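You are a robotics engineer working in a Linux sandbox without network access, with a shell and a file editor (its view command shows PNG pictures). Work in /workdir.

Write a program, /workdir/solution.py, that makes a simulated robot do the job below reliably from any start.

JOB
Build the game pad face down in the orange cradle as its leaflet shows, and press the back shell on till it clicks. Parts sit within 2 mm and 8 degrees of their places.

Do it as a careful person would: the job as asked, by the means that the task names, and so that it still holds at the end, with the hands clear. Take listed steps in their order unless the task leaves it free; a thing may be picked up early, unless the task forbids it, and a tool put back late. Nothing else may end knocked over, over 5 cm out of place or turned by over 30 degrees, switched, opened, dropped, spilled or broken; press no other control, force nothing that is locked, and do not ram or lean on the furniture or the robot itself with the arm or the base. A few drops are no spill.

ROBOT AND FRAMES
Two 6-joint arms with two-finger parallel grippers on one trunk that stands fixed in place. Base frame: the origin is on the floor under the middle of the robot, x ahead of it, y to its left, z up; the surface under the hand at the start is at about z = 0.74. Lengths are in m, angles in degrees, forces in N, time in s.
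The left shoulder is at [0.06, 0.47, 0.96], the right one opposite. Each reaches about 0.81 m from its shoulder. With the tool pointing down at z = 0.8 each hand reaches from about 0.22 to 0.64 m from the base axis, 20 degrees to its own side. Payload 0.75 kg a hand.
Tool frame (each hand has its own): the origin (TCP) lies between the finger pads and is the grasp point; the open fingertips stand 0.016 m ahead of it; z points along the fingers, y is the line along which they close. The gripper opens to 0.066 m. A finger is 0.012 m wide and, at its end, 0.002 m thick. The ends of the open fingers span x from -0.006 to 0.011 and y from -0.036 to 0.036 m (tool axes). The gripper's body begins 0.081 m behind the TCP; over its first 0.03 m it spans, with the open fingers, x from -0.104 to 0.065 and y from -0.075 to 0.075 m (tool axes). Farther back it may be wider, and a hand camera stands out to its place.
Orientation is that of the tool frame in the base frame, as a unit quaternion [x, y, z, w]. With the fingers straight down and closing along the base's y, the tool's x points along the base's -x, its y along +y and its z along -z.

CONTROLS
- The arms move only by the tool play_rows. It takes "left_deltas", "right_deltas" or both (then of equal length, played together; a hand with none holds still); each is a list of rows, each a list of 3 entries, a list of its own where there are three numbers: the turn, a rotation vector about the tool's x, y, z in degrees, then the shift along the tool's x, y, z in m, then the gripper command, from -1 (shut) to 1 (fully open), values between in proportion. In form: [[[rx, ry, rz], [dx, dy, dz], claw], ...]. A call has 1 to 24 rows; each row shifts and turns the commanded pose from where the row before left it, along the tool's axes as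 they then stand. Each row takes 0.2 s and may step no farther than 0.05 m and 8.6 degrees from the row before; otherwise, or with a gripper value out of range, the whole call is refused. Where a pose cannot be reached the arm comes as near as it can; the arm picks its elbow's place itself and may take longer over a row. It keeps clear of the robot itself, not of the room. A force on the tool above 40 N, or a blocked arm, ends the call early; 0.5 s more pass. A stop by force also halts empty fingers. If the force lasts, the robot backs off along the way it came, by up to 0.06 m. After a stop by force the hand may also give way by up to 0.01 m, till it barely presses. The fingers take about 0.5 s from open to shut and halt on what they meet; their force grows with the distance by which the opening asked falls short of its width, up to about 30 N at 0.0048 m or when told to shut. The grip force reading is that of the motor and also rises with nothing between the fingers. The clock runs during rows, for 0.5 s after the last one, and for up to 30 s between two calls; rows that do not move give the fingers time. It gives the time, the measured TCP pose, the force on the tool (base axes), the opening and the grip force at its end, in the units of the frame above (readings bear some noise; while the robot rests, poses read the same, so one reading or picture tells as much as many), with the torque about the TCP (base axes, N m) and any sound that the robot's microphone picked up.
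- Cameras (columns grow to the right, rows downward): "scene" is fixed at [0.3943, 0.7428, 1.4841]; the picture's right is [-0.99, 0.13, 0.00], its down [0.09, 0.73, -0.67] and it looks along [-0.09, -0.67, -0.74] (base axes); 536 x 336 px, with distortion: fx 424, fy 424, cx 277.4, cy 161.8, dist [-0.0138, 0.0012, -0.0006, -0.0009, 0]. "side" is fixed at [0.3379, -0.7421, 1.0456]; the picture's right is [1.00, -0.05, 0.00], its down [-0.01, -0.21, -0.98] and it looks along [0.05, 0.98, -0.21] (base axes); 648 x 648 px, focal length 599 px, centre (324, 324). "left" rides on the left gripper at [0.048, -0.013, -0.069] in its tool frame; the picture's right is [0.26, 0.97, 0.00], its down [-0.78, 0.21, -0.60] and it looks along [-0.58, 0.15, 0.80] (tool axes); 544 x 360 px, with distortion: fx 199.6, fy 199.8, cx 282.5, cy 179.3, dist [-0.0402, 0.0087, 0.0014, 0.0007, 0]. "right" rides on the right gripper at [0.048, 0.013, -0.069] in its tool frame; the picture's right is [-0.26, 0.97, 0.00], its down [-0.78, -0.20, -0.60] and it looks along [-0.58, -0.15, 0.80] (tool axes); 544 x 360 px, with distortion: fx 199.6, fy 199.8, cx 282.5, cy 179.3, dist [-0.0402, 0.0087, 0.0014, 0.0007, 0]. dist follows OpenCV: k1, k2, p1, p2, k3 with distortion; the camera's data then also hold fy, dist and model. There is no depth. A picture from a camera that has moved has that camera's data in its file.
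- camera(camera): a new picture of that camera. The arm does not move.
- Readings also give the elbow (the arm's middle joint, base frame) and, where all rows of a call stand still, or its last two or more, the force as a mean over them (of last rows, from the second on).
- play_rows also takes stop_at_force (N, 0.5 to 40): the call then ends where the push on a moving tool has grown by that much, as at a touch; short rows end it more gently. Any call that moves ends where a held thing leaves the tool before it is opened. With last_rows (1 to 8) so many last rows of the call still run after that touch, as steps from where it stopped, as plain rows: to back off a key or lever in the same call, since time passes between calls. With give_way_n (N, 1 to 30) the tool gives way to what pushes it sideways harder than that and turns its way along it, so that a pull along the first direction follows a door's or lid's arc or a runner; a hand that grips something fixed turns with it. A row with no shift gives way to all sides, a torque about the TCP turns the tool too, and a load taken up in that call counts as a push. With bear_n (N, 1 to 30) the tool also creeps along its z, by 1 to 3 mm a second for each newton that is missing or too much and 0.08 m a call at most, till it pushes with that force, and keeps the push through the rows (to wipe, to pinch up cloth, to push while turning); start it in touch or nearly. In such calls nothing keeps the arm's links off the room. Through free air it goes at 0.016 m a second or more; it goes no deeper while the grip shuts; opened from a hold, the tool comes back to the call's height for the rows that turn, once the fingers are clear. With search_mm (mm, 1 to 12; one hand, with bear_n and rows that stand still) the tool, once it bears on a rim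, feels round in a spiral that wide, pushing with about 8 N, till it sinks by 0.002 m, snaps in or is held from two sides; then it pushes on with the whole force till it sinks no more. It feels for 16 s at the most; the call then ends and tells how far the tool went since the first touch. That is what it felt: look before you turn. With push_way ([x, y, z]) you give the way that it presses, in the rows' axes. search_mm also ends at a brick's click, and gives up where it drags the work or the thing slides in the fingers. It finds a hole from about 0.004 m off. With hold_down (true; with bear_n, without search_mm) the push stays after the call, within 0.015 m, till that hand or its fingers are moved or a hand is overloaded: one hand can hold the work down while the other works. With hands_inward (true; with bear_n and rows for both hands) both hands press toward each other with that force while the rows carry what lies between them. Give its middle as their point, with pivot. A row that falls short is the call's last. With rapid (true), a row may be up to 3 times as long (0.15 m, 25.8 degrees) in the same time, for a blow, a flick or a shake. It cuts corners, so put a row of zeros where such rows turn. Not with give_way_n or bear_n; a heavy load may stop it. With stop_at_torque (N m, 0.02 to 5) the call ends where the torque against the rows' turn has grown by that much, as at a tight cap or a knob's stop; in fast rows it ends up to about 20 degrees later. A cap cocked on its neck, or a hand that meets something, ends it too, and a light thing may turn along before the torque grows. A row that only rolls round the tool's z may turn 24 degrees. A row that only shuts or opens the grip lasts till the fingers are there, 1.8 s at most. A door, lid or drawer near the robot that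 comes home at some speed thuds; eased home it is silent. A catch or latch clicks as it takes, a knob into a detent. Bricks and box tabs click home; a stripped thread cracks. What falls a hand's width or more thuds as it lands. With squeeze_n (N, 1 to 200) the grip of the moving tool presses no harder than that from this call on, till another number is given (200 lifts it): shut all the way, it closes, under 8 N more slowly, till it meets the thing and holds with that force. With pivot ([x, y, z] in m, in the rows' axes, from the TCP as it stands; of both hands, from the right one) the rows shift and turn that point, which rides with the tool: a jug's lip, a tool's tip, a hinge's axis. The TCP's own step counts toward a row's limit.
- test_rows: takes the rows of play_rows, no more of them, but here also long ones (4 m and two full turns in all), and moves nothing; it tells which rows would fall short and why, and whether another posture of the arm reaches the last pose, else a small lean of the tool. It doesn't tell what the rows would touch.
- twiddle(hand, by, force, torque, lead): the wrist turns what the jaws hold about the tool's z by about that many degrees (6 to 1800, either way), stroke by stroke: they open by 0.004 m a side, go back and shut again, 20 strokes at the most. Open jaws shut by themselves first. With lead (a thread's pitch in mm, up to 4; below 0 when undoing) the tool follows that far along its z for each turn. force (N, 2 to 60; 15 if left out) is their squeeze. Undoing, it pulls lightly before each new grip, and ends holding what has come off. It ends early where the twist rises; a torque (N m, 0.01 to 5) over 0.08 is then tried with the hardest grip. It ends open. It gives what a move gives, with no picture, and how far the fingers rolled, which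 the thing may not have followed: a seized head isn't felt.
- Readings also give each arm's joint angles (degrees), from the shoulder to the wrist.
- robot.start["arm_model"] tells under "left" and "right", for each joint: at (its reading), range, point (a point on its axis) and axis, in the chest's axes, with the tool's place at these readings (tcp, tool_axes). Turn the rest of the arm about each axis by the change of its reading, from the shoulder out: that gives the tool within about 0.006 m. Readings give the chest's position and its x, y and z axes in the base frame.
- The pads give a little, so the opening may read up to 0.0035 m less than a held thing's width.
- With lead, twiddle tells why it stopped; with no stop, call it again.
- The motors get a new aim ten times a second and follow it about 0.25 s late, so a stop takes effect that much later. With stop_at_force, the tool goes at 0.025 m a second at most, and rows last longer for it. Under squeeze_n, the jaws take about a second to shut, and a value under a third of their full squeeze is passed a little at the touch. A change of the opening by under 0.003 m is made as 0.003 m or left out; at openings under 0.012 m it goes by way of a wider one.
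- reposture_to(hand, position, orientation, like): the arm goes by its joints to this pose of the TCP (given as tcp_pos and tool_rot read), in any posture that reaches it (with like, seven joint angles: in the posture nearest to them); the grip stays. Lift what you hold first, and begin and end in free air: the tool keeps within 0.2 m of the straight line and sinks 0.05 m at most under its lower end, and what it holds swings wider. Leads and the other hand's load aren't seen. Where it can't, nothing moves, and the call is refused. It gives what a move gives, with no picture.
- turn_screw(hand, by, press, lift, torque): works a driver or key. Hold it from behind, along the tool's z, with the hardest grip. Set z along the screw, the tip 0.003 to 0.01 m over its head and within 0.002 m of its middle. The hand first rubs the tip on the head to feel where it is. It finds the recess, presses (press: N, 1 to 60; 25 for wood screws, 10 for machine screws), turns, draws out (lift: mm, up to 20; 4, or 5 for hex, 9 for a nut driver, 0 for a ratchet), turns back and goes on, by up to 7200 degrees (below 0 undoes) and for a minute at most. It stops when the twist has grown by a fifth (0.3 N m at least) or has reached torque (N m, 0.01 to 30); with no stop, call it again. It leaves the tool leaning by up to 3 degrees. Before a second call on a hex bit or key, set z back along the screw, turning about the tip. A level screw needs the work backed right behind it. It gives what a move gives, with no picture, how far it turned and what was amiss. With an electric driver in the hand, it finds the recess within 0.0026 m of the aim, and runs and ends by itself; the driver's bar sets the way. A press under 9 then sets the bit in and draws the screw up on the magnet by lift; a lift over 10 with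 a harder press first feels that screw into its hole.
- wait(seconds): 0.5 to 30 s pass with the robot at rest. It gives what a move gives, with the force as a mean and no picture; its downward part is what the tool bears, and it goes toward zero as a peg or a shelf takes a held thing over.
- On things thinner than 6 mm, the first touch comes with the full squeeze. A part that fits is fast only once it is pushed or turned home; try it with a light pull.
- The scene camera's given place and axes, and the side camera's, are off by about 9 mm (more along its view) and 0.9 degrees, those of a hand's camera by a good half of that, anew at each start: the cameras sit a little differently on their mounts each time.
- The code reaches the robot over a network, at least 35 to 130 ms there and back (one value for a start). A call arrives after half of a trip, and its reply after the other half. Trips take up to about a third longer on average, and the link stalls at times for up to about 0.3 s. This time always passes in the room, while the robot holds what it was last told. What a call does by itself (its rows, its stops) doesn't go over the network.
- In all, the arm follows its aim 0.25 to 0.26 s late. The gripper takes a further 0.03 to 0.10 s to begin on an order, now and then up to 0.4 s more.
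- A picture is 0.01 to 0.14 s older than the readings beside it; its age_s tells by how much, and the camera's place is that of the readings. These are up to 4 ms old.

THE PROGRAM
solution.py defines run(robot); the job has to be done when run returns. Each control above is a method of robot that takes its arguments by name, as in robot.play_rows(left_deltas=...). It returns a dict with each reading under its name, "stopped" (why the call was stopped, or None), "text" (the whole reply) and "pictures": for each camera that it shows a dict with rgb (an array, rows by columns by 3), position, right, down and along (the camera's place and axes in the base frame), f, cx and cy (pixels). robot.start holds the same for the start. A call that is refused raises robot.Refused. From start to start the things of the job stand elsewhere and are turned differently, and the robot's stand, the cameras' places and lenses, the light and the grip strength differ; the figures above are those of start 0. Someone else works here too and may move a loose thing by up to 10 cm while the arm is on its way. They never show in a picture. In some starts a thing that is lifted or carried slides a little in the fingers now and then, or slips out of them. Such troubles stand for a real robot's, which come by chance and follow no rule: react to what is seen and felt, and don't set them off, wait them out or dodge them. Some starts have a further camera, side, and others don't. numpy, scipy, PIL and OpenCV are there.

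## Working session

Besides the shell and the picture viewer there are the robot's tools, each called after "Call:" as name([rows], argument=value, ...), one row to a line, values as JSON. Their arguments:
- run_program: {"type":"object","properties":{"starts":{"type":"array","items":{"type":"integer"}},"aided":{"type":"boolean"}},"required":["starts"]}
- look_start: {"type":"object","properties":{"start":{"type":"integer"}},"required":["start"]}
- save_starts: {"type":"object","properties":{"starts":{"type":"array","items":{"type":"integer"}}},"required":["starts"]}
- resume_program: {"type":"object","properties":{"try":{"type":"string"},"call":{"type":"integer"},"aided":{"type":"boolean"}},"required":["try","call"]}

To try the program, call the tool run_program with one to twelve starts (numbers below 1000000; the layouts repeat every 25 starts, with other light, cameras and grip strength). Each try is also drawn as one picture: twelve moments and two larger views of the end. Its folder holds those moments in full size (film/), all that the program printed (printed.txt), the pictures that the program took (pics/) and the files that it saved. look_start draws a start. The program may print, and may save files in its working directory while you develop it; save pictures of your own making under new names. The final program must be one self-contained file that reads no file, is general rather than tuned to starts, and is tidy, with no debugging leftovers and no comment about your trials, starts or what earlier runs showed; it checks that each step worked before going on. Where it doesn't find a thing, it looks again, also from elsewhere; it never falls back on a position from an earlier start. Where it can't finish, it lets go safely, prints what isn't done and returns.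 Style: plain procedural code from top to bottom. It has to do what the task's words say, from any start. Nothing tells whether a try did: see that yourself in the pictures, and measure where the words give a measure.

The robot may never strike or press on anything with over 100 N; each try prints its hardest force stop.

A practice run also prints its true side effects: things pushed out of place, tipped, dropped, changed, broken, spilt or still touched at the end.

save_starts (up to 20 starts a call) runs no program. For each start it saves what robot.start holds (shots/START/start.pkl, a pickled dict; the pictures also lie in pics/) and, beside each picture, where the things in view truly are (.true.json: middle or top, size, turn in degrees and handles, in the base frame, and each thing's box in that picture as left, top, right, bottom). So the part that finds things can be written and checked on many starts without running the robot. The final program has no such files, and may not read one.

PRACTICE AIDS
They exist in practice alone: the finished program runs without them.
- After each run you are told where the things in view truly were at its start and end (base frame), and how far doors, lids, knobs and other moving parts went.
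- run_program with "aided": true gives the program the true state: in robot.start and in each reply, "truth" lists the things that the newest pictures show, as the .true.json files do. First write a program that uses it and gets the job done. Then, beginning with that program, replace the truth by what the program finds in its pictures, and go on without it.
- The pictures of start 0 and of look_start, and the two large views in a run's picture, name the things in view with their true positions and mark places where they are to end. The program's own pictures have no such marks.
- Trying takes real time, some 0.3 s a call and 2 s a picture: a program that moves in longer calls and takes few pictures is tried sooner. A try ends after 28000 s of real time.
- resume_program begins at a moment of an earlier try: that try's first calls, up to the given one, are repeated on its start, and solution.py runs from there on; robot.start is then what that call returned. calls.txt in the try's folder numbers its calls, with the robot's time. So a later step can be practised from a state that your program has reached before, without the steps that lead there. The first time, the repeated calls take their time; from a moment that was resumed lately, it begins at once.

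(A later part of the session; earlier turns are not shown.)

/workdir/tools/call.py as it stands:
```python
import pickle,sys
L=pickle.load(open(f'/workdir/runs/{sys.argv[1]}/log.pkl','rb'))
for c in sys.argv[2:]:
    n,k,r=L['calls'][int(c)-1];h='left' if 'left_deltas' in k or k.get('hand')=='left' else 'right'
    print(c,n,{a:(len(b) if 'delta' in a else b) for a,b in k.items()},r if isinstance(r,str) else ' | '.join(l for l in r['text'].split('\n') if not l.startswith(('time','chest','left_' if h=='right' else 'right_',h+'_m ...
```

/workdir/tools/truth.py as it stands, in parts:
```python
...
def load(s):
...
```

Call:
run_program(starts=[116,117,121,124,100,102,103,104,108,143,145,147], aided=true)

```text
start 116: the program ran to its end; ended at 525 s after 368 calls; force stops 0; side effects: none; picture: runs/021_start116/film.png
truly, at the start (base frame, m): front shell middle [0.417, 0.173, 0.752], turned 143.0 degrees; direction key middle [0.617, -0.079, 0.747], turned -121.0 degrees; pad button middle [0.591, -0.246, 0.747], turned 166.0 degrees; pad button middle [0.619, -0.162, 0.747], turned -44.0 degrees; pad button middle [0.284, -0.094, 0.747], turned -12.0 degrees; pad button middle [0.446, -0.3, 0.747], turned -87.0 degrees; menu key middle [0.427, -0.075, 0.747], turned -25.0 degrees; menu key middle [0.515, -0.243, 0.747], turned 105.0 degrees; direction contact pad middle [0.411, 0.026, 0.742], turned -101.0 degrees; button contact pad middle [0.331, -0.026, 0.75], turned -95.0 degrees; menu contact pad middle [0.323, -0.095, 0.75], turned -90.0 degrees; pad circuit board middle [0.317, -0.265, 0.753], turned -88.0 degrees; back shell middle [0.393, -0.209, 0.748], turned -90.0 degrees; pink cloth middle [0.516, 0.333, 0.759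], its own corners [[0.488, 0.294, 0.741], [0.443, 0.365, 0.76], [0.446, 0.307, 0.757], [0.647, 0.269, 0.757]], 23% lying open; clock oscillator middle [0.465, -0.425, 0.751], turned -90.0 degrees
truly, at the end (base frame, m): front shell middle [0.513, -0.115, 0.763], turned -90.0 degrees; direction key middle [0.513, -0.16, 0.755], turned -180.0 degrees; pad button middle [0.523, -0.061, 0.755], turned -82.0 degrees; pad button middle [0.523, -0.08, 0.755], turned -31.0 degrees; pad button middle [0.502, -0.061, 0.755], turned 137.0 degrees; pad button middle [0.502, -0.08, 0.755], turned -33.0 degrees; menu key middle [0.502, -0.106, 0.755], turned -89.0 degrees; menu key middle [0.502, -0.125, 0.755], turned 90.0 degrees; direction contact pad middle [0.513, -0.161, 0.765], turned -90.0 degrees; button contact pad middle [0.513, -0.07, 0.765], turned -90.0 degrees; menu contact pad middle [0.507, -0.115, 0.765], turned -90.0 degrees; pad circuit board middle [0.513, -0.115, 0.772], turned -90.0 degrees; back shell middle [0.513, -0.115, 0.774], turned 90.0 degrees; contact cleaner can middle [0.333, 0.565, 0.792], turned -90.0 degrees; clock oscillator middle [0.465, -0.425, 0.751], turned -90.0 degrees; relay middle [0.465, -0.49, 0.758], turned -90.0 degrees

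start 117: the program ran to its end; ended at 663 s after 454 calls; force stops 0; side effects: none; picture: runs/021_start117/film.png
truly, at the start (base frame, m): front shell middle [0.345, 0.008, 0.752], turned 88.0 degrees; direction key middle [0.415, 0.051, 0.747], turned -64.0 degrees; pad button middle [0.554, 0.041, 0.747], turned 30.0 degrees; pad button middle [0.555, 0.004, 0.747], turned 176.0 degrees; pad button middle [0.261, -0.288, 0.747], turned 32.0 degrees; pad button middle [0.57, -0.041, 0.747], turned -125.0 degrees; menu key middle [0.47, 0.153, 0.747], turned 139.0 degrees; menu key middle [0.414, -0.083, 0.747], turned -144.0 degrees; direction contact pad middle [0.363, 0.147, 0.742], turned -88.0 degrees; button contact pad middle [0.271, 0.01, 0.749], turned -90.0 degrees; menu contact pad middle [0.35, -0.128, 0.742], turned -106.0 degrees; pad circuit board middle [0.26, -0.181, 0.753], turned -89.0 degrees; back shell middle [0.406, -0.232, 0.748], turned -150.0 degrees; pink cloth middle [0.466, 0.383, 0.759], its own corners [[0.438, 0.344, 0.741], [0.393, 0.415, 0.76], [0.396, 0.357, 0.757], [0.597, 0.319, 0.757]], 23% lying open; clock oscillator middle [0.415, -0.375, 0.751], turned -90.0 degrees; program chip middle [0.47, -0.375, 0.749], turned -90.0 degrees
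truly, at the end (base frame, m): front shell middle [0.463, -0.065, 0.763], turned -90.0 degrees; direction key middle [0.463, -0.11, 0.755], turned -90.0 degrees; pad button middle [0.473, -0.01, 0.755], turned -7.0 degrees; pad button middle [0.472, -0.031, 0.755], turned 173.0 degrees; pad button middle [0.453, -0.01, 0.755], turned -119.0 degrees; pad button middle [0.453, -0.03, 0.755], turned -93.0 degrees; menu key middle [0.452, -0.075, 0.755], turned 90.0 degrees; menu key middle [0.452, -0.056, 0.755], turned -90.0 degrees; direction contact pad middle [0.463, -0.11, 0.765], turned -90.0 degrees; button contact pad middle [0.463, -0.02, 0.765], turned 90.0 degrees; menu contact pad middle [0.458, -0.065, 0.765], turned -90.0 degrees; pad circuit board middle [0.463, -0.066, 0.772], turned -90.0 degrees; back shell middle [0.463, -0.065, 0.774], turned 90.0 degrees; relay middle [0.415, -0.44, 0.758], turned -90.0 degrees; memory module middle [0.36, -0.535, 0.757], turned -90.0 degrees; clock oscillator middle [0.415, -0.375, 0.751], turned -90.0 degrees

start 121: the program ran to its end; ended at 611 s after 401 calls; force stops 0; side effects: none; picture: runs/021_start121/film.png
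truly, at the start (base frame, m): front shell middle [0.486, 0.17, 0.752], turned -78.0 degrees; direction key middle [0.428, 0.013, 0.747], turned -172.0 degrees; pad button middle [0.602, -0.042, 0.747], turned -136.0 degrees; pad button middle [0.277, -0.065, 0.747], turned 64.0 degrees; pad button middle [0.633, -0.091, 0.747], turned 153.0 degrees; pad button middle [0.277, -0.147, 0.747], turned -44.0 degrees; menu key middle [0.407, -0.048, 0.747], turned -76.0 degrees; menu key middle [0.622, -0.128, 0.747], turned -49.0 degrees; direction contact pad middle [0.36, 0.152, 0.742], turned -68.0 degrees; button contact pad middle [0.33, 0.034, 0.75], turned -127.0 degrees; menu contact pad middle [0.332, -0.044, 0.75], turned -106.0 degrees; pad circuit board middle [0.323, -0.18, 0.753], turned -90.0 degrees; back shell middle [0.423, -0.174, 0.748], turned -68.0 degrees; clock oscillator middle [0.465, -0.375, 0.751], turned -90.0 degrees; program chip middle [0.52, -0.375, 0.749], turned -90.0 degrees; relay middle [0.465, -0.44, 0.758], turned -90.0 degrees
truly, at the end (base frame, m): front shell middle [0.513, -0.065, 0.763], turned -90.0 degrees; direction key middle [0.513, -0.111, 0.755], turned -180.0 degrees; pad button middle [0.523, -0.01, 0.755], turned -89.0 degrees; pad button middle [0.523, -0.03, 0.755], turned -127.0 degrees; pad button middle [0.503, -0.01, 0.755], turned 155.0 degrees; pad button middle [0.503, -0.03, 0.755], turned -164.0 degrees; menu key middle [0.502, -0.075, 0.755], turned -90.0 degrees; menu key middle [0.502, -0.056, 0.755], turned -90.0 degrees; direction contact pad middle [0.513, -0.11, 0.765], turned 90.0 degrees; button contact pad middle [0.513, -0.02, 0.765], turned 90.0 degrees; menu contact pad middle [0.508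, -0.065, 0.765], turned -90.0 degrees; pad circuit board middle [0.513, -0.066, 0.772], turned -90.0 degrees; back shell middle [0.513, -0.065, 0.774], turned 90.0 degrees; memory module middle [0.41, -0.535, 0.757], turned -90.0 degrees; contact cleaner can middle [0.333, 0.615, 0.792], turned -90.0 degrees; relay middle [0.465, -0.44, 0.758], turned -90.0 degrees

start 124: the program ran to its end; ended at 658 s after 443 calls; force stops 0; side effects: none; picture: runs/021_start124/film.png
truly, at the start (base frame, m): front shell middle [0.426, 0.033, 0.752], turned -96.0 degrees; direction key middle [0.54, 0.101, 0.747], turned 2.0 degrees; pad button middle [0.6, -0.168, 0.747], turned 75.0 degrees; pad button middle [0.542, -0.192, 0.747], turned -171.0 degrees; pad button middle [0.598, -0.029, 0.747], turned -54.0 degrees; pad button middle [0.614, 0.02, 0.747], turned -74.0 degrees; menu key middle [0.552, 0.22, 0.747], turned 107.0 degrees; menu key middle [0.465, 0.142, 0.747], turned 171.0 degrees; direction contact pad middle [0.318, 0.082, 0.748], turned -101.0 degrees; button contact pad middle [0.334, 0.018, 0.75], turned -103.0 degrees; menu contact pad middle [0.32, -0.054, 0.75], turned -100.0 degrees; pad circuit board middle [0.328, -0.2, 0.753], turned -79.0 degrees; back shell middle [0.414, -0.177, 0.748], turned -90.0 degrees; clock oscillator middle [0.465, -0.375, 0.751], turned -90.0 degrees; program chip middle [0.52, -0.375, 0.749], turned -90.0 degrees; relay middle [0.465, -0.44, 0.758], turned -90.0 degrees
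truly, at the end (base frame, m): front shell middle [0.513, -0.065, 0.763], turned -90.0 degrees; direction key middle [0.513, -0.111, 0.755], turned 0.0 degrees; pad button middle [0.523, -0.01, 0.755], turned 122.0 degrees; pad button middle [0.523, -0.03, 0.755], turned -129.0 degrees; pad button middle [0.503, -0.01, 0.755], turned -14.0 degrees; pad button middle [0.503, -0.03, 0.755], turned 87.0 degrees; menu key middle [0.501, -0.075, 0.755], turned -90.0 degrees; menu key middle [0.501, -0.056, 0.755], turned 90.0 degrees; direction contact pad middle [0.513, -0.11, 0.765], turned -90.0 degrees; button contact pad middle [0.512, -0.021, 0.765], turned -91.0 degrees; menu contact pad middle [0.508, -0.065, 0.765], turned -90.0 degrees; pad circuit board middle [0.513, -0.065, 0.772], turned -90.0 degrees; back shell middle [0.513, -0.065, 0.774], turned -90.0 degrees; contact cleaner can middle [0.333, 0.615, 0.792], turned -90.0 degrees; memory module middle [0.41, -0.535, 0.757], turned -90.0 degrees; relay middle [0.465, -0.44, 0.758], turned -90.0 degrees

start 100: the program ran to its end; ended at 570 s after 371 calls; force stops 0; side effects: none; picture: runs/021_start100/film.png
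truly, at the start (base frame, m): front shell middle [0.373, 0.131, 0.752], turned -89.0 degrees; direction key middle [0.48, 0.376, 0.747], turned 54.0 degrees; pad button middle [0.243, 0.045, 0.747], turned 41.0 degrees; pad button middle [0.535, 0.14, 0.747], turned -109.0 degrees; pad button middle [0.576, -0.074, 0.747], turned 21.0 degrees; pad button middle [0.291, -0.179, 0.747], turned 47.0 degrees; menu key middle [0.542, -0.031, 0.747], turned 83.0 degrees; menu key middle [0.336, 0.267, 0.747], turned 60.0 degrees; direction contact pad middle [0.382, 0.313, 0.742], turned -91.0 degrees; button contact pad middle [0.254, 0.179, 0.748], turned -77.0 degrees; menu contact pad middle [0.304, 0.068, 0.742], turned -69.0 degrees; pad circuit board middle [0.275, -0.066, 0.753], turned -83.0 degrees; back shell middle [0.375, -0.085, 0.748], turned -76.0 degrees; clock oscillator middle [0.415, -0.275, 0.751], turned -90.0 degrees; program chip middle [0.47, -0.275, 0.749], turned -90.0 degrees; relay middle [0.415, -0.34, 0.758], turned -90.0 degrees
truly, at the end (base frame, m): front shell middle [0.463, 0.036, 0.763], turned -90.0 degrees; direction key middle [0.462, -0.009, 0.755], turned -90.0 degrees; pad button middle [0.472, 0.091, 0.755], turned 133.0 degrees; pad button middle [0.472, 0.071, 0.755], turned -123.0 degrees; pad button middle [0.452, 0.091, 0.755], turned 52.0 degrees; pad button middle [0.452, 0.071, 0.755], turned 119.0 degrees; menu key middle [0.451, 0.045, 0.755], turned 90.0 degrees; menu key middle [0.451, 0.026, 0.755], turned -90.0 degrees; direction contact pad middle [0.463, -0.009, 0.765], turned 90.0 degrees; button contact pad middle [0.463, 0.081, 0.765], turned 90.0 degrees; menu contact pad middle [0.458, 0.036, 0.765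], turned -90.0 degrees; pad circuit board middle [0.462, 0.036, 0.772], turned -90.0 degrees; back shell middle [0.463, 0.036, 0.774], turned -90.0 degrees; memory module middle [0.36, -0.435, 0.757], turned -90.0 degrees; memory module middle [0.415, -0.435, 0.757], turned -90.0 degrees; relay middle [0.415, -0.34, 0.758], turned -90.0 degrees

start 102: the program ran to its end; ended at 373 s after 178 calls; force stops 0; side effects: none; picture: runs/021_start102/film.png
truly, at the start (base frame, m): front shell middle [0.391, 0.059, 0.752], turned -91.0 degrees; direction key middle [0.294, 0.199, 0.747], turned 86.0 degrees; pad button middle [0.283, -0.276, 0.747], turned -124.0 degrees; pad button middle [0.571, -0.028, 0.747], turned 9.0 degrees; pad button middle [0.332, 0.135, 0.747], turned -47.0 degrees; pad button middle [0.547, 0.04, 0.747], turned 56.0 degrees; menu key middle [0.496, 0.182, 0.747], turned -68.0 degrees; menu key middle [0.367, 0.17, 0.747], turned 17.0 degrees; direction contact pad middle [0.278, 0.1, 0.75], turned -80.0 degrees; button contact pad middle [0.261, 0.032, 0.75], turned -102.0 degrees; menu contact pad middle [0.323, 0.041, 0.742], turned -94.0 degrees; pad circuit board middle [0.278, -0.161, 0.753], turned -95.0 degrees; back shell middle [0.362, -0.204, 0.748], turned -85.0 degrees; pink cloth middle [0.466, 0.383, 0.759], its own corners [[0.438, 0.344, 0.741], [0.393, 0.415, 0.76], [0.396, 0.357, 0.757], [0.597, 0.319, 0.757]], 23% lying open; clock oscillator middle [0.415, -0.375, 0.751], turned -90.0 degrees; program chip middle [0.47, -0.375, 0.749], turned -90.0 degrees
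truly, at the end (base frame, m): front shell middle [0.416, -0.136, 0.769], turned -173.0 degrees; direction key middle [0.294, 0.199, 0.747], turned 86.0 degrees; pad button middle [0.233, -0.258, 0.748], turned -126.0 degrees; pad button middle [0.571, -0.028, 0.747], turned 9.0 degrees; pad button middle [0.332, 0.135, 0.747], turned -47.0 degrees; pad button middle [0.547, 0.04, 0.747], turned 56.0 degrees; menu key middle [0.496, 0.182, 0.747], turned -68.0 degrees; menu key middle [0.424, -0.124, 0.764], turned 7.0 degrees; direction contact pad middle [0.278, 0.1, 0.75], turned -80.0 degrees; button contact pad middle [0.261, 0.032, 0.75], turned -102.0 degrees; menu contact pad middle [0.323, 0.041, 0.742], turned -94.0 degrees; pad circuit board middle [0.278, -0.161, 0.753], turned -95.0 degrees; back shell middle [0.355, -0.232, 0.748], turned -79.0 degrees; relay middle [0.415, -0.44, 0.758], turned -90.0 degrees; memory module middle [0.36, -0.535, 0.757], turned -90.0 degrees; clock oscillator middle [0.415, -0.375, 0.751], turned -90.0 degrees
Not done: first menu key

start 103: the program ran to its end; ended at 580 s after 398 calls; force stops 0; side effects: none; picture: runs/021_start103/film.png
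truly, at the start (base frame, m): front shell middle [0.437, 0.163, 0.752], turned -103.0 degrees; direction key middle [0.592, -0.025, 0.747], turned 121.0 degrees; pad button middle [0.28, 0.04, 0.747], turned 29.0 degrees; pad button middle [0.445, -0.175, 0.747], turned -163.0 degrees; pad button middle [0.612, 0.033, 0.747], turned 21.0 degrees; pad button middle [0.59, 0.114, 0.747], turned -19.0 degrees; menu key middle [0.563, -0.112, 0.747], turned 34.0 degrees; menu key middle [0.536, 0.183, 0.747], turned -168.0 degrees; direction contact pad middle [0.301, 0.25, 0.742], turned -77.0 degrees; button contact pad middle [0.335, 0.178, 0.748], turned -105.0 degrees; menu contact pad middle [0.336, 0.071, 0.748], turned -96.0 degrees; pad circuit board middle [0.311, -0.062, 0.753], turned -88.0 degrees; back shell middle [0.401, -0.061, 0.748], turned -84.0 degrees; clock oscillator middle [0.465, -0.275, 0.751], turned -90.0 degrees; program chip middle [0.52, -0.275, 0.749], turned -90.0 degrees; relay middle [0.465, -0.34, 0.758], turned -90.0 degrees
truly, at the end (base frame, m): front shell middle [0.513, 0.035, 0.763], turned -90.0 degrees; direction key middle [0.512, -0.01, 0.755], turned 90.0 degrees; pad button middle [0.523, 0.09, 0.755], turned -17.0 degrees; pad button middle [0.523, 0.07, 0.755], turned -38.0 degrees; pad button middle [0.503, 0.09, 0.755], turned 67.0 degrees; pad button middle [0.503, 0.07, 0.755], turned -15.0 degrees; menu key middle [0.502, 0.045, 0.755], turned -90.0 degrees; menu key middle [0.502, 0.026, 0.755], turned 90.0 degrees; direction contact pad middle [0.513, -0.01, 0.765], turned 90.0 degrees; button contact pad middle [0.513, 0.08, 0.765], turned -90.0 degrees; menu contact pad middle [0.508, 0.035, 0.765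], turned -90.0 degrees; pad circuit board middle [0.513, 0.035, 0.772], turned -90.0 degrees; back shell middle [0.513, 0.035, 0.774], turned -90.0 degrees; memory module middle [0.41, -0.435, 0.757], turned -90.0 degrees; memory module middle [0.465, -0.435, 0.757], turned -90.0 degrees; relay middle [0.465, -0.34, 0.758], turned -90.0 degrees

start 104: the program ran to its end; ended at 661 s after 417 calls; force stops 0; side effects: none; picture: runs/021_start104/film.png
truly, at the start (base frame, m): front shell middle [0.443, 0.17, 0.752], turned -94.0 degrees; direction key middle [0.614, -0.145, 0.747], turned 80.0 degrees; pad button middle [0.557, -0.231, 0.747], turned -65.0 degrees; pad button middle [0.605, -0.05, 0.747], turned 147.0 degrees; pad button middle [0.39, -0.282, 0.747], turned -73.0 degrees; pad button middle [0.541, 0.094, 0.747], turned -74.0 degrees; menu key middle [0.279, 0.11, 0.747], turned -136.0 degrees; menu key middle [0.628, 0.13, 0.747], turned 43.0 degrees; direction contact pad middle [0.356, 0.125, 0.746], turned -73.0 degrees; button contact pad middle [0.326, 0.035, 0.75], turned -71.0 degrees; menu contact pad middle [0.418, -0.013, 0.742], turned -66.0 degrees; pad circuit board middle [0.305, -0.166, 0.753], turned -97.0 degrees; back shell middle [0.42, -0.14, 0.748], turned -79.0 degrees; pink cloth middle [0.516, 0.383, 0.759], its own corners [[0.488, 0.344, 0.741], [0.443, 0.415, 0.76], [0.446, 0.357, 0.757], [0.647, 0.319, 0.757]], 23% lying open
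truly, at the end (base frame, m): front shell middle [0.513, -0.065, 0.763], turned -90.0 degrees; direction key middle [0.513, -0.11, 0.755], turned -1.0 degrees; pad button middle [0.523, -0.01, 0.755], turned 5.0 degrees; pad button middle [0.522, -0.03, 0.755], turned 116.0 degrees; pad button middle [0.503, -0.01, 0.755], turned 59.0 degrees; pad button middle [0.503, -0.03, 0.755], turned -126.0 degrees; menu key middle [0.501, -0.056, 0.755], turned -91.0 degrees; menu key middle [0.501, -0.075, 0.755], turned 90.0 degrees; direction contact pad middle [0.513, -0.11, 0.765], turned 90.0 degrees; button contact pad middle [0.512, -0.021, 0.765], turned -90.0 degrees; menu contact pad middle [0.507, -0.065, 0.765], turned -90.0 degrees; pad circuit board middle [0.513, -0.066, 0.772], turned -90.0 degrees; back shell middle [0.513, -0.065, 0.774], turned -90.0 degrees; memory module middle [0.41, -0.535, 0.757], turned -90.0 degrees; relay middle [0.465, -0.44, 0.758], turned -90.0 degrees; clock oscillator middle [0.465, -0.375, 0.751], turned -90.0 degrees

start 108: the program ran to its end; ended at 709 s after 465 calls; force stops 0; side effects: none; picture: runs/021_start108/film.png
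truly, at the start (base frame, m): front shell middle [0.357, 0.136, 0.752], turned -90.0 degrees; direction key middle [0.225, 0.027, 0.747], turned -83.0 degrees; pad button middle [0.411, -0.103, 0.747], turned -120.0 degrees; pad button middle [0.49, 0.28, 0.747], turned -167.0 degrees; pad button middle [0.433, -0.179, 0.747], turned 5.0 degrees; pad button middle [0.545, -0.111, 0.747], turned -160.0 degrees; menu key middle [0.469, -0.096, 0.747], turned 31.0 degrees; menu key middle [0.504, 0.165, 0.747], turned -179.0 degrees; direction contact pad middle [0.311, 0.295, 0.742], turned -118.0 degrees; button contact pad middle [0.263, 0.14, 0.749], turned -94.0 degrees; menu contact pad middle [0.278, 0.07, 0.749], turned -96.0 degrees; pad circuit board middle [0.281, -0.08, 0.753], turned -91.0 degrees; back shell middle [0.353, -0.065, 0.748], turned -90.0 degrees; pink cloth middle [0.466, 0.483, 0.759], its own corners [[0.438, 0.445, 0.741], [0.393, 0.515, 0.76], [0.396, 0.458, 0.757], [0.597, 0.42, 0.757]], 23% lying open; clock oscillator middle [0.415, -0.275, 0.751], turned -90.0 degrees; program chip middle [0.47, -0.275, 0.749], turned -90.0 degrees
truly, at the end (base frame, m): front shell middle [0.463, 0.036, 0.763], turned -90.0 degrees; direction key middle [0.463, -0.01, 0.755], turned 90.0 degrees; pad button middle [0.473, 0.07, 0.755], turned 85.0 degrees; pad button middle [0.452, 0.071, 0.755], turned -43.0 degrees; menu key middle [0.452, 0.045, 0.755], turned 90.0 degrees; menu key middle [0.452, 0.026, 0.755], turned 90.0 degrees; direction contact pad middle [0.463, -0.01, 0.765], turned 90.0 degrees; button contact pad middle [0.463, 0.08, 0.765], turned -90.0 degrees; menu contact pad middle [0.458, 0.035, 0.765], turned -91.0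 degrees; pad circuit board middle [0.463, 0.036, 0.772], turned -90.0 degrees; back shell middle [0.463, 0.036, 0.774], turned -90.0 degrees; memory module middle [0.36, -0.435, 0.757], turned -90.0 degrees; memory module middle [0.415, -0.435, 0.757], turned -90.0 degrees; relay middle [0.415, -0.34, 0.758], turned -90.0 degrees; pink cloth middle [0.466, 0.483, 0.759], its own corners [[0.438, 0.445, 0.741], [0.393, 0.515, 0.76], [0.396, 0.458, 0.757], [0.597, 0.42, 0.757]], 23% lying open; shield lid middle [0.41, -0.535, 0.744], turned -90.0 degrees

start 143: the program ran to its end; ended at 670 s after 426 calls; force stops 0; side effects: none; picture: runs/021_start143/film.png
truly, at the start (base frame, m): front shell middle [0.46, 0.216, 0.752], turned -118.0 degrees; direction key middle [0.583, 0.049, 0.747], turned -19.0 degrees; pad button middle [0.292, 0.0, 0.747], turned -74.0 degrees; pad button middle [0.609, -0.053, 0.747], turned 176.0 degrees; pad button middle [0.463, -0.205, 0.747], turned 166.0 degrees; pad button middle [0.497, -0.177, 0.747], turned 17.0 degrees; menu key middle [0.577, 0.161, 0.747], turned 21.0 degrees; menu key middle [0.52, -0.138, 0.747], turned -74.0 degrees; direction contact pad middle [0.321, 0.145, 0.742], turned -115.0 degrees; button contact pad middle [0.339, 0.061, 0.742], turned -73.0 degrees; menu contact pad middle [0.25, 0.087, 0.747], turned -110.0 degrees; pad circuit board middle [0.279, -0.114, 0.753], turned -101.0 degrees; back shell middle [0.375, -0.11, 0.748], turned -81.0 degrees; clock oscillator middle [0.415, -0.325, 0.751], turned -90.0 degrees; program chip middle [0.47, -0.325, 0.749], turned -90.0 degrees; relay middle [0.415, -0.39, 0.758], turned -90.0 degrees
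truly, at the end (base frame, m): front shell middle [0.463, -0.015, 0.763], turned -90.0 degrees; direction key middle [0.463, -0.06, 0.755], turned 0.0 degrees; pad button middle [0.472, 0.04, 0.755], turned 28.0 degrees; pad button middle [0.473, 0.02, 0.755], turned -168.0 degrees; pad button middle [0.453, 0.04, 0.755], turned 21.0 degrees; pad button middle [0.453, 0.02, 0.755], turned 103.0 degrees; menu key middle [0.452, -0.024, 0.755], turned -90.0 degrees; menu key middle [0.452, -0.006, 0.755], turned -88.0 degrees; direction contact pad middle [0.463, -0.06, 0.765], turned 90.0 degrees; button contact pad middle [0.463, 0.03, 0.765], turned 90.0 degrees; menu contact pad middle [0.458, -0.015, 0.765], turned -91.0 degrees; pad circuit board middle [0.463, -0.015, 0.772], turned -90.0 degrees; back shell middle [0.463, -0.015, 0.774], turned -90.0 degrees; memory module middle [0.36, -0.485, 0.757], turned -90.0 degrees; relay middle [0.415, -0.39, 0.758], turned -90.0 degrees; memory module middle [0.415, -0.485, 0.757], turned -90.0 degrees

start 145: the program ran to its end; ended at 718 s after 455 calls; force stops 0; side effects: none; picture: runs/021_start145/film.png
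truly, at the start (base frame, m): front shell middle [0.405, 0.075, 0.752], turned -82.0 degrees; direction key middle [0.609, -0.013, 0.747], turned 116.0 degrees; pad button middle [0.36, -0.17, 0.747], turned 151.0 degrees; pad button middle [0.588, -0.166, 0.747], turned -76.0 degrees; pad button middle [0.59, 0.146, 0.747], turned 145.0 degrees; pad button middle [0.561, -0.215, 0.747], turned -72.0 degrees; menu key middle [0.61, 0.186, 0.747], turned -107.0 degrees; menu key middle [0.427, 0.274, 0.747], turned -78.0 degrees; direction contact pad middle [0.401, 0.22, 0.742], turned -65.0 degrees; button contact pad middle [0.299, 0.077, 0.748], turned -93.0 degrees; menu contact pad middle [0.33, 0.019, 0.749], turned -99.0 degrees; pad circuit board middle [0.298, -0.14, 0.751], turned -98.0 degrees; back shell middle [0.413, -0.12, 0.748], turned -90.0 degrees; clock oscillator middle [0.465, -0.325, 0.751], turned -90.0 degrees; program chip middle [0.52, -0.325, 0.749], turned -90.0 degrees; relay middle [0.465, -0.39, 0.758], turned -90.0 degrees
truly, at the end (base frame, m): front shell middle [0.513, -0.015, 0.763], turned -90.0 degrees; direction key middle [0.512, -0.06, 0.755], turned 90.0 degrees; pad button middle [0.523, 0.039, 0.755], turned -122.0 degrees; pad button middle [0.522, 0.019, 0.755], turned -9.0 degrees; pad button middle [0.503, 0.04, 0.755], turned 133.0 degrees; pad button middle [0.503, 0.02, 0.755], turned -4.0 degrees; menu key middle [0.501, -0.006, 0.755], turned -90.0 degrees; menu key middle [0.502, -0.025, 0.755], turned 90.0 degrees; direction contact pad middle [0.513, -0.06, 0.765], turned -90.0 degrees; button contact pad middle [0.513, 0.03, 0.765], turned 90.0 degrees; menu contact pad middle [0.508, -0.016, 0.765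], turned -89.0 degrees; pad circuit board middle [0.512, -0.016, 0.772], turned -90.0 degrees; back shell middle [0.513, -0.015, 0.774], turned -90.0 degrees; memory module middle [0.41, -0.485, 0.757], turned -90.0 degrees; relay middle [0.465, -0.39, 0.758], turned -90.0 degrees; memory module middle [0.465, -0.485, 0.757], turned -90.0 degrees

start 147: the program ran to its end; ended at 575 s after 408 calls; force stops 0; side effects: none; picture: runs/021_start147/film.png
truly, at the start (base frame, m): front shell middle [0.371, -0.034, 0.752], turned -98.0 degrees; direction key middle [0.464, 0.058, 0.747], turned -103.0 degrees; pad button middle [0.468, -0.273, 0.747], turned -151.0 degrees; pad button middle [0.228, -0.323, 0.747], turned -176.0 degrees; pad button middle [0.535, -0.094, 0.747], turned 85.0 degrees; pad button middle [0.532, -0.322, 0.747], turned -76.0 degrees; menu key middle [0.418, 0.137, 0.747], turned -118.0 degrees; menu key middle [0.461, 0.176, 0.747], turned -10.0 degrees; direction contact pad middle [0.326, 0.108, 0.742], turned -61.0 degrees; button contact pad middle [0.287, -0.002, 0.748], turned -81.0 degrees; menu contact pad middle [0.25, -0.092, 0.746], turned -100.0 degrees; pad circuit board middle [0.248, -0.216, 0.751], turned -85.0 degrees; back shell middle [0.346, -0.247, 0.748], turned -87.0 degrees; clock oscillator middle [0.415, -0.425, 0.751], turned -90.0 degrees; program chip middle [0.47, -0.425, 0.749], turned -90.0 degrees; relay middle [0.415, -0.49, 0.758], turned -90.0 degrees
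truly, at the end (base frame, m): front shell middle [0.463, -0.115, 0.763], turned -90.0 degrees; direction key middle [0.463, -0.16, 0.755], turned 180.0 degrees; pad button middle [0.472, -0.06, 0.755], turned -25.0 degrees; pad button middle [0.472, -0.08, 0.755], turned 112.0 degrees; pad button middle [0.452, -0.06, 0.755], turned 97.0 degrees; pad button middle [0.453, -0.08, 0.755], turned -47.0 degrees; menu key middle [0.452, -0.105, 0.755], turned -90.0 degrees; menu key middle [0.452, -0.125, 0.755], turned -90.0 degrees; direction contact pad middle [0.463, -0.16, 0.765], turned -90.0 degrees; button contact pad middle [0.462, -0.07, 0.765], turned -90.0 degrees; menu contact pad middle [0.458, -0.115, 0.765], turned -90.0 degrees; pad circuit board middle [0.463, -0.115, 0.772], turned -90.0 degrees; back shell middle [0.463, -0.115, 0.774], turned -90.0 degrees; contact cleaner can middle [0.283, 0.565, 0.792], turned -90.0 degrees; clock oscillator middle [0.415, -0.425, 0.751], turned -90.0 degrees; relay middle [0.415, -0.49, 0.758], turned -90.0 degrees
```

```bash
cd /workdir && python tools/sum.py 021 | cut -c1-420; cat tools/n.sh; grep -n "=====" runs/021_start102/notes.txt
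```

```text
021_start100 otwp firkey@40:cgr seckey@70:csg dir@95:cssg tea@148:<moved150><moved153><moved155>cg whi@179:cgrrr menpad@233:cgrrr butpad@287:cgr bac@340:cgpp(snap)p | [371] real 764.18 cpu 100.05
021_start102 otwp fro@16:cgrrrrrgrrrrr firkey@59:cg<no87><moved92><moved96><moved103><moved122><moved127> | [178] real 544.45 cpu 110.57
021_start103 otwp fro@16:cgr firkey@44:cDcsgr tea@166:cDcg pur@238:csg dirpad@286:cgr butpad@313:cgrrr bac@368:cgp(snap)p | [398] real 752.64 cpu 94.32
021_start104 otwp fro@16:cDcg seckey@83:cDcssgrrr ora@155:cgrrr pur@234:cgrrr menpad@265:cgr dirpad@290:cDcg cir@359:cgrr bac@385:cg<no405>p(snap)p | [417] real 813.70 cpu 97.55
021_start108 otwp firkey@40:cgrrrr dir@98:csgrrrr whi@177:cDcgrrr menpad@250:cgr butpad@301:<nopick320><nopick333><nopick356>cDcg bac@430:cg<no453>p(snap)p | [465] real 859.86 cpu 122.22
021_start116 otwp fro@16:cDcg seckey@79:<moved81>cssgr ora@134:cgr whi@185:csgrrrr bac@333:cg<no356>p(snap)p | [368] real 705.36 cpu 92.53
021_start117 otwp seckey@73:cDcg dir@117:csgrrr dirpad@310:cDcg butpad@356:cDcg bac@423:cgpp(snap)p | [454] real 811.42 cpu 113.79
021_start121 otwp fro@16:cDcg firkey@61:cgr pur@218:cgr menpad@244:cgrrrr dirpad@272:cDcg bac@365:cg<no388>pp(snap)p | [401] real 787.94 cpu 90.19
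021_start124 otwp firkey@40:cDcgrr seckey@89:csDcg dir@135:cDcg pur@261:cDcgr menpad@312:cgrr bac@409:cg<no431>pp(snap)p | [443] real 801.20 cpu 106.75
021_start143 otwp fro@16:cgr firkey@43:cgrrrrrg ora@138:csg whi@190:cgrr menpad@246:cDcgrr dirpad@291:cDcg cir@362:cgrrr bac@392:cg<no414>p(snap)p | [426] real 821.09 cpu 98.13
021_start145 otwp fro@16:cgr firkey@43:cgrrr seckey@74:cgrr dir@102:cDcg ora@147:cD<moved171>cg tea@197:cgr whi@227:<moved231>cg pur@256:cgrrrrrgrr menpad@297:cgr dirpad@322:cDcg bac@421:cg<no442>pp(snap)p | [455] real 907.18 cpu 109.61
021_start147 otwp firkey@41:cDcg seckey@84:cDcg ora@152:cgrrr dirpad@301:cgr bac@375:cgrpp(snap)p | [408] real 758.29 cpu 95.51
#!/bin/bash
# n.sh RUN_startS from to [grep -vE pattern]
awk -F'[][]' -v a=$2 -v b=$3 '$2>=a && $2<=b' /workdir/runs/$1/notes.txt | grep -vE "${4:-^$}" | tr -s ' ' | sed 's/\[ /[/g; s/ \]/]/g' | cut -c1-${5:-170}
120:[16] ===== front shell t 42.60
180:[59] ===== first menu key t 108.80
```

```bash
cd /workdir && tools/n.sh 021_start102 30 110 "nudge|recognise" 200 | head -120
```

```text
[30] track cradle s0.73 q0.25 n149 t0.00 d0.13 [0.02 0.59 -0.08 -5.74 0.44 0.05]
[30] track cradle s0.79 q0.25 n190 t0.00 d0.13 [-2.32 0.14 0.03 -1.61 -0.13 -3.59]
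[30] track front shell s0.86 q0.57 n1033 t0.02 d0.10 [0.24 0.04 0. 0.01 0.04 0.04]
[31] at gate [0.07 0.09 0.12 0.24 0.4 9.63] TRUE [463, -66, 769] y-90 t1
[32] lower [0.76 0.1 0.02 -0.92 1.36 5.85] [-0.7, -0.4, 1.2]
[33] lower [0.37 -0.01 0. -0.56 -0.16 3.81] [-3.8, -1.8, 2.4]
[34] lower [0.32 0.08 0.1 -1.07 0. 3.57] [-5.2, -4.6, 3.6]
[35] rub [0.42 0.5 0.02 -0.57 -0.41 4.15] [4.1, 3.3, -2.7]
[36] rub [0.29 0.16 -0.05 -0.82 0.16 3.43] [0.9, 0.3, 1.1]
[37] rub [0.26 0.07 0.13 -0.48 -0.17 3.59] [3.6, 3.0, -2.4]
[38] rub [0.1 0.05 0.07 -0.55 -0.32 3.06] [-3.8, -4.0, 3.1]
[39] rub [-0.1 -0.04 0.11 -1.28 0.61 2.97] [-2.2, -3.9, 3.2]
[42] track cradle s0.76 q0.25 n159 t0.00 d0.12 [-0.23 0.26 -0.03 0.87 0.29 1.05]
[42] track front shell s0.87 q0.58 n1039 t0.02 d0.10 [-0.05 0.26 -0. -0.06 -0.01 0.03]
[43] at gate [0.33 0.4 0.1 -1.07 0.06 10.84] TRUE [462, -64, 772] y-89 t1
[44] lower [0.32 0.24 -0.22 -0.09 0.63 4.68] [-3.6, -3.4, 1.2]
[45] lower [-0.14 0.05 -0.23 -0.1 0.68 4.43] [-6.7, -6.2, 4.8]
[46] rub [0.24 -0.12 -0.04 0.96 0.94 4.58] [6.3, 4.3, -1.9]
[47] rub [0.19 0.21 -0.59 1.66 -0.17 5.66] [2.8, 2.2, -1.4]
[48] rub [0.15 0.04 -0.09 0.55 0.86 4.29] [-1.3, -2.6, 2.3]
[49] rub [-0.11 -0.06 -0.29 0.59 0.3 3.67] [-3.4, -3.5, 2.6]
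[50] rub [-0.42 -0.22 -0.32 0.36 0.31 3.42] [-6.4, -6.2, 4.9]
[51] lower [-0.34 0.01 -0.41 -0.11 0.22 2.32] [0.2, 0.2, 3.0]
[52] lower [-0.23 0.1 -0.34 -0.04 0.12 1.61] [1.3, -1.0, 3.5]
[57] track cradle s0.88 q0.53 n506 t0.00 d0.17 [0.52 0.24 0.1 -0.53 0.71 -0.18]
[57] track front shell s0.92 q0.65 n1097 t0.02 d0.16 [-0.23 0.21 0.26 -0.2 0.13 0.75]
[57] RESULT front shell True [-0.21 0.18 0.26 -0.15 0.05 0.54] TRUE [463, -65, 763] y-90 t0
[59] track front shell s0.95 q0.68 n1117 t0.02 d0.17 [0.18 -0.01 -0.06 0.67 0.27 -0.53]
[59] RINGS ('orange', 'teal', 'white', 'purple') [[0.07, 1.86, 0.39, 1.01], [2.04, 0.04, 0.44, 0.88], [0.95, 0.64, 0.01, 0.44], [1.41, 0.85, 0.25, 0.04]]
[59] ===== first menu key t 108.80
[59] plan first menu key left (0, 0, 12.6, 0, 9.4) lean 27 tilt 0 cost 2.98 spot None q [-34. 44. 85. -22. 69. -40.]
[62] plan first menu key left (0, 0, 12.6, 0, 9.4) lean 27 tilt 0 cost 2.67 spot None q [-34. 45. 85. -22. 69. -40.]
[65] track first menu key s1.00 q0.93 n63 t0.02 d0.15 [0.07 -0.2 -0.07 0.82 1.05 2.31]
[65] plan first menu key left (0, 0, 12.6, 0, 9.4) lean 27 tilt 0 cost 2.47 spot None q [-34. 45. 85. -22. 70. -40.]
[67] track first menu key s1.00 q0.89 n73 t0.01 d0.12 [0.04 -0.06 0.02 -0.32 0.2 0.43]
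[69] closed 8.50 of 9.40 force 28.80 [3.5, -0.8, 4.6]
[71] track front shell none
[71] track front shell none
[71] track first menu key s1.00 q0.64 n26 t0.00 d0.11 [-0.69 0.32 -1.16 -0.06 -0.15 0.63]
[73] track front shell s0.91 q0.64 n1072 t0.01 d0.14 [0.08 -0.54 0.06 0.4 1.47 0.61]
[73] track first menu key s1.00 q0.89 n26 t0.00 d0.11 [0.89 1. 0.06 -0.24 0.35 1.72]
[75] track front shell s0.90 q0.62 n1058 t0.01 d0.13 [-0.03 0.05 0.05 0.07 0.04 0.31]
[75] track first menu key s1.00 q0.91 n27 t0.00 d0.11 [0.46 1. -0.43 -0.24 0.17 1.68]
[77] at gate [0.02 -0.04 0.05 0.42 0.47 15.6] TRUE [452, -56, 772] y91 t1
[78] lower [0.18 -0.21 0.06 -0.21 0.48 11.23] [0.5, -0.2, 1.4]
[79] lower [-0. 0.2 -0.22 -0.59 0.33 9.28] [-5.9, 5.3, 0.8]
[80] lower [0.04 0.04 0.28 -0.21 0.07 6.11] [1.3, -2.1, 1.2]
[85] track front shell s0.12 q0.04 n145 t0.12 d0.19 [0.09 -0.17 -0.33 -0.97 -0.84 -0.09]
[85] track first menu key s0.24 q0.11 n12 t0.06 d0.19 [-4.66 -3.24 -4.99 -0.72 7.42 -1.64]
[85] track first menu key s0.36 q0.17 n27 t0.06 d0.18 [-4.51 -4.66 -3.81 1.19 9.54 1.2]
[85] track first menu key s0.35 q0.22 n37 t0.06 d0.18 [8.01 -7.07 0.96 -4.86 -3.81 3.96]
[87] track front shell s0.11 q0.03 n122 t0.05 d0.16 [-0.29 0.52 -0.59 -0.06 0.43 -1.84]
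[87] track first menu key s0.23 q0.05 n16 t0.16 d0.15 [0.42 1.69 -0.48 1.7 -1.5 0.82]
[87] track first menu key s0.32 q0.11 n31 t0.16 d0.15 [-5.94 -3.76 -7.39 -0.44 4.34 5.59]
[87] track first menu key s0.24 q0.11 n22 t0.12 d0.14 [-0.49 -1.54 -7.62 0.81 3.43 2.88]
[87] RESULT first menu key unseen TRUE [421, -87, 772] y38 t30
[89] track cradle s0.78 q0.45 n622 t0.01 d0.21 [0.03 -0.32 0.09 0.15 -0.68 -0.94]
[89] plan first menu key right (0, 0, 12.6, 0, 9.4) lean 10 tilt 2 cost 0.66 spot None q [37. 21. 123. 13. 42. 56.]
[92] MOVED first menu key TRUE [424, -124, 764] y7 t4
[94] track cradle s0.74 q0.36 n355 t0.01 d0.29 [-1.25 -0.16 0.07 0.79 0.21 0.08]
[94] plan first menu key right (0, 0, 12.6, 90, 15) lean 10 tilt 0 cost 1.54 spot None q [43. 23. 124. -4. 43. -12.]
[96] MOVED first menu key TRUE [424, -124, 764] y7 t4
[98] track cradle s0.51 q0.30 n158 t0.00 d0.44 [0.48 0.49 -0. 0.82 -0.44 -1.36]
[100] track cradle s0.46 q0.17 n72 t0.08 d0.38 [-0.32 1.11 0.71 2.66 0.6 0.46]
[100] plan first menu key right (0, 0, 12.6, 90, 15) lean -10 tilt 0 cost 2.05 spot None q [48. 19. 132. -19. 32. 116.]
[103] MOVED first menu key TRUE [424, -124, 764] y7 t4
[105] track cradle s0.66 q0.31 n251 t0.01 d0.31 [-0.93 0.12 -0.2 2.21 -2.4 -1.07]
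[107] track cradle s0.38 q0.18 n204 t0.01 d0.36 [-0.04 -0.39 -0.07 0.65 -0.45 -0.49]
[110] track cradle none
```

```bash
cd /workdir && python tools/call.py 021_start102 80 81 82 83 84 | cut -c1-600; ls runs/021_start102/pics | sed -n 20,45p; ls runs/021_start102/film
```

```text
80 play_rows {'left_deltas': 2} left_tcp_pos: [0.4534, -0.0451, 0.7779] | left_contact_force: [1.3, -2.1, 1.2] | left_gripper_width: 0.0085 | left_joint angles: [46.8, 61.5, 0.0, 47.5, 24.5, 52.2, 128.8] | left joints allow a turn about the tool's z of: [300.0, -40.0]
81 play_rows {'left_deltas': 1, 'squeeze_n': 200} left_tcp_pos: [0.4537, -0.0445, 0.7774] | left_contact_force: [1.3, -0.7, 0.8] | left_mean force: [-1.08, 1.9, 1.24] | left_gripper_width: 0.0114 | left_joint angles: [46.7, 61.7, 0.0, 47.0, 24.7, 52.7, 128.7] | left joints allow a turn about the tool's z of: [300.0, -40.0]
82 play_rows {'left_deltas': 5} left_tcp_pos: [0.4529, -0.0363, 0.8028] | left_contact_force: [5.3, -5.8, -2.4] | left_gripper_width: 0.0114 | left_joint angles: [46.1, 57.8, 0.0, 49.9, 24.7, 54.5, 128.8] | left joints allow a turn about the tool's z of: [300.0, -40.0]
83 play_rows {'left_deltas': 1, 'squeeze_n': 200} left_tcp_pos: [0.4522, -0.0344, 0.8034] | left_contact_force: [2.3, -2.9, -1.9] | left_mean force: [2.64, -3.17, -2.18] | left_gripper_width: 0.0191 | left_joint angles: [46.0, 57.5, 0.0, 50.1, 24.5, 54.9, 128.9] | left joints allow a turn about the tool's z of: [300.0, -40.0]
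84 play_rows {'left_deltas': 6} left_tcp_pos: [0.5037, 0.0406, 0.8075] | left_contact_force: [5.0, -3.7, -2.4] | left_gripper_width: 0.0191 | left_joint angles: [33.5, 51.1, 0.0, 68.5, 51.6, 46.5, 95.7] | left joints allow a turn about the tool's z of: [270.0, -80.0]
021_left.png
025_right.json
025_right.png
027_right.json
027_right.png
032_right.json
032_right.png
034_right.json
034_right.png
038_right.json
038_right.png
053_right.json
053_right.png
072_right.json
072_right.png
074_right.json
074_right.png
078_left.json
078_left.png
082_left.json
082_left.png
084_left.json
084_left.png
088_left.json
088_left.png
091_left.json
00_0s.png
01_29s.png
02_56s.png
03_74s.png
04_92s.png
05_114s.png
06_145s.png
07_178s.png
08_214s.png
09_261s.png
10_334s.png
11_373s.png
```

View /workdir/runs/021_start102/film.png

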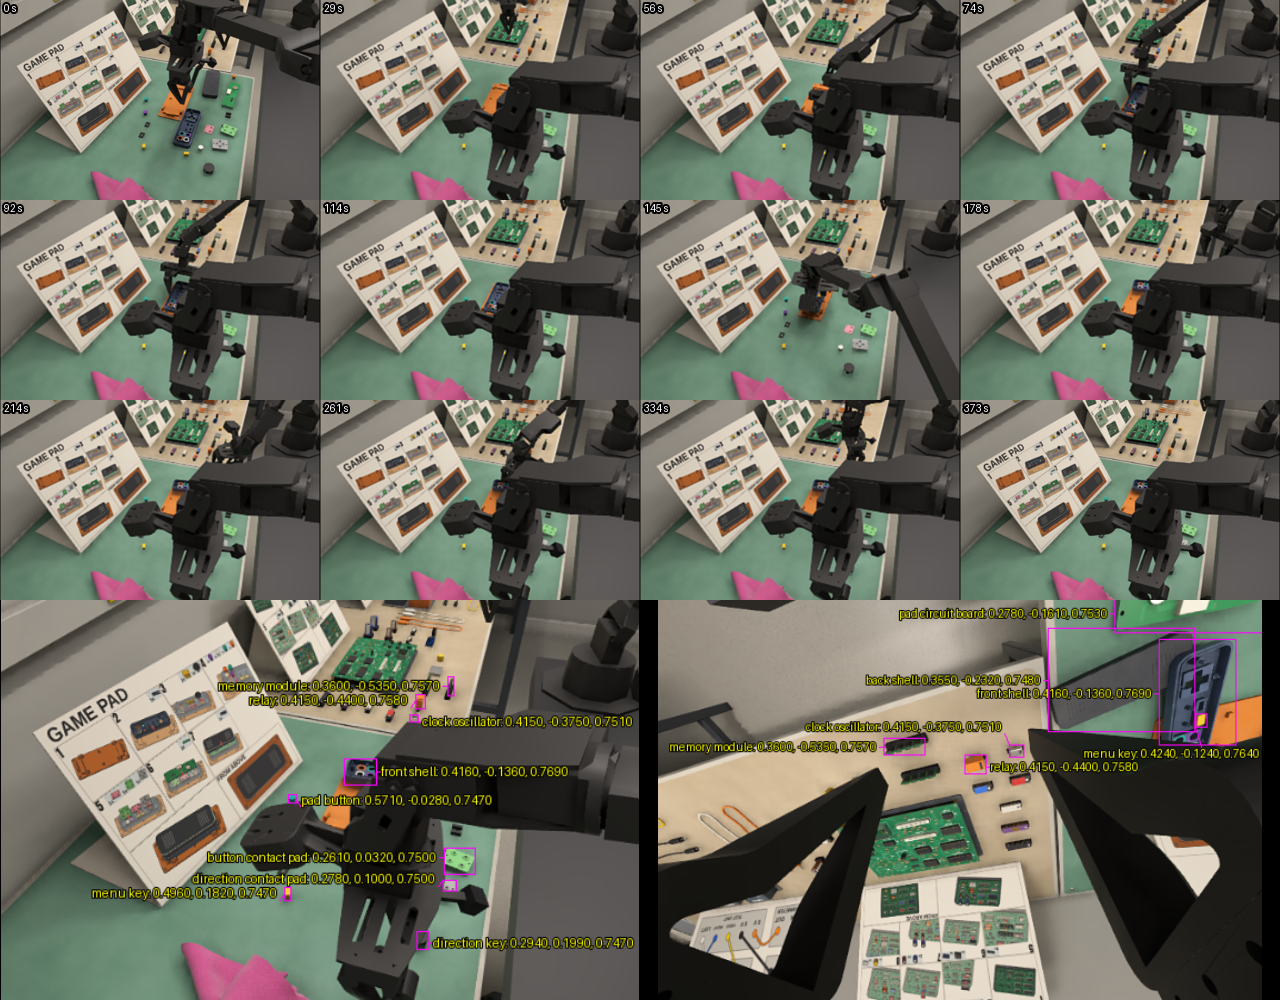

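```bash
cd /workdir && grep -n "" runs/021_start102/calls.txt | sed -n 76,92p | cut -c1-200; ls runs/021_start102/pics/*.png | sed -n 20,30p; python - <<'E'
import pickle,numpy as np
L=pickle.load(open('runs/021_start102/log.pkl','rb'))
for i in range(74,88):
    n,k,r=L['calls'][i]
    print(i+1,n,[(t['name'],np.round(t['centre'],4).tolist(),t['yaw'],t['tilt']) for t in r.get('truth',[]) if t['name'] in('front shell',) or t['name']=='menu key' and t['centre'][1]<.1], r.get('left_gripper_width'), r.get('left_gripper_force'))
E
```

```text
76:76 133.0 s play_rows
77:77 133.8 s play_rows
78:78 134.8 s play_rows
79:79 135.8 s play_rows
80:80 136.8 s play_rows
81:81 137.8 s play_rows
82:82 139.3 s play_rows
83:83 145.2 s play_rows
84:84 147.2 s play_rows
85:85 147.3 s camera
86:86 151.7 s play_rows
87:87 151.7 s camera
88:88 156.5 s play_rows
89:89 156.6 s camera
90:90 162.1 s play_rows
91:91 165.3 s play_rows
92:92 165.4 s camera
runs/021_start102/pics/082_left.png
runs/021_start102/pics/084_left.png
runs/021_start102/pics/088_left.png
runs/021_start102/pics/091_left.png
runs/021_start102/pics/093_left.png
runs/021_start102/pics/105_left.png
runs/021_start102/pics/107_left.png
runs/021_start102/pics/110_left.png
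runs/021_start102/pics/114_right.png
runs/021_start102/pics/116_right.png
runs/021_start102/pics/118_right.png
75 camera [('front shell', [0.463, -0.065, 0.763], -90.0, 0), ('menu key', [0.45, -0.056, 0.776], 90.0, 0)] None None
76 play_rows [('front shell', [0.463, -0.065, 0.763], -90.0, 0), ('menu key', [0.45, -0.056, 0.772], 90.0, 0)] 0.0085 28.3
77 play_rows [('front shell', [0.463, -0.065, 0.763], -90.0, 0), ('menu key', [0.452, -0.056, 0.772], 91.0, 1)] 0.0085 28.3
78 play_rows [('front shell', [0.463, -0.065, 0.763], -90.0, 0), ('menu key', [0.452, -0.055, 0.768], 91.0, 1)] 0.0085 29.0
79 play_rows [('front shell', [0.463, -0.065, 0.763], -90.0, 0), ('menu key', [0.452, -0.055, 0.766], 91.0, 1)] 0.0085 29.5
80 play_rows [('front shell', [0.463, -0.065, 0.763], -90.0, 0), ('menu key', [0.452, -0.055, 0.763], 91.0, 1)] 0.0085 28.6
81 play_rows [('front shell', [0.463, -0.065, 0.764], -90.0, 2), ('menu key', [0.452, -0.056, 0.757], 90.0, 2)] 0.0114 6.9
82 play_rows [('front shell', [0.462, -0.057, 0.791], -90.0, 6), ('menu key', [0.451, -0.048, 0.782], 89.0, 6)] 0.0114 7.5
83 play_rows [('front shell', [0.462, -0.055, 0.789], -91.0, 6), ('menu key', [0.451, -0.046, 0.78], 89.0, 6)] 0.0191 0.1
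84 play_rows [('front shell', [0.511, 0.017, 0.797], -90.0, 20), ('menu key', [0.501, 0.024, 0.786], 90.0, 20)] 0.0191 0.0
85 camera [('front shell', [0.512, 0.017, 0.797], -90.0, 20), ('menu key', [0.501, 0.024, 0.786], 90.0, 20)] None None
86 play_rows [('front shell', [0.417, -0.098, 0.783], -142.0, 30), ('menu key', [0.421, -0.086, 0.772], 38.0, 30)] 0.0205 0.0
87 camera [('front shell', [0.417, -0.098, 0.783], -142.0, 30), ('menu key', [0.421, -0.087, 0.772], 38.0, 30)] None None
88 play_rows [('front shell', [0.416, -0.136, 0.769], -173.0, 0), ('menu key', [0.424, -0.124, 0.764], 7.0, 4)] 0.066 0.1
```

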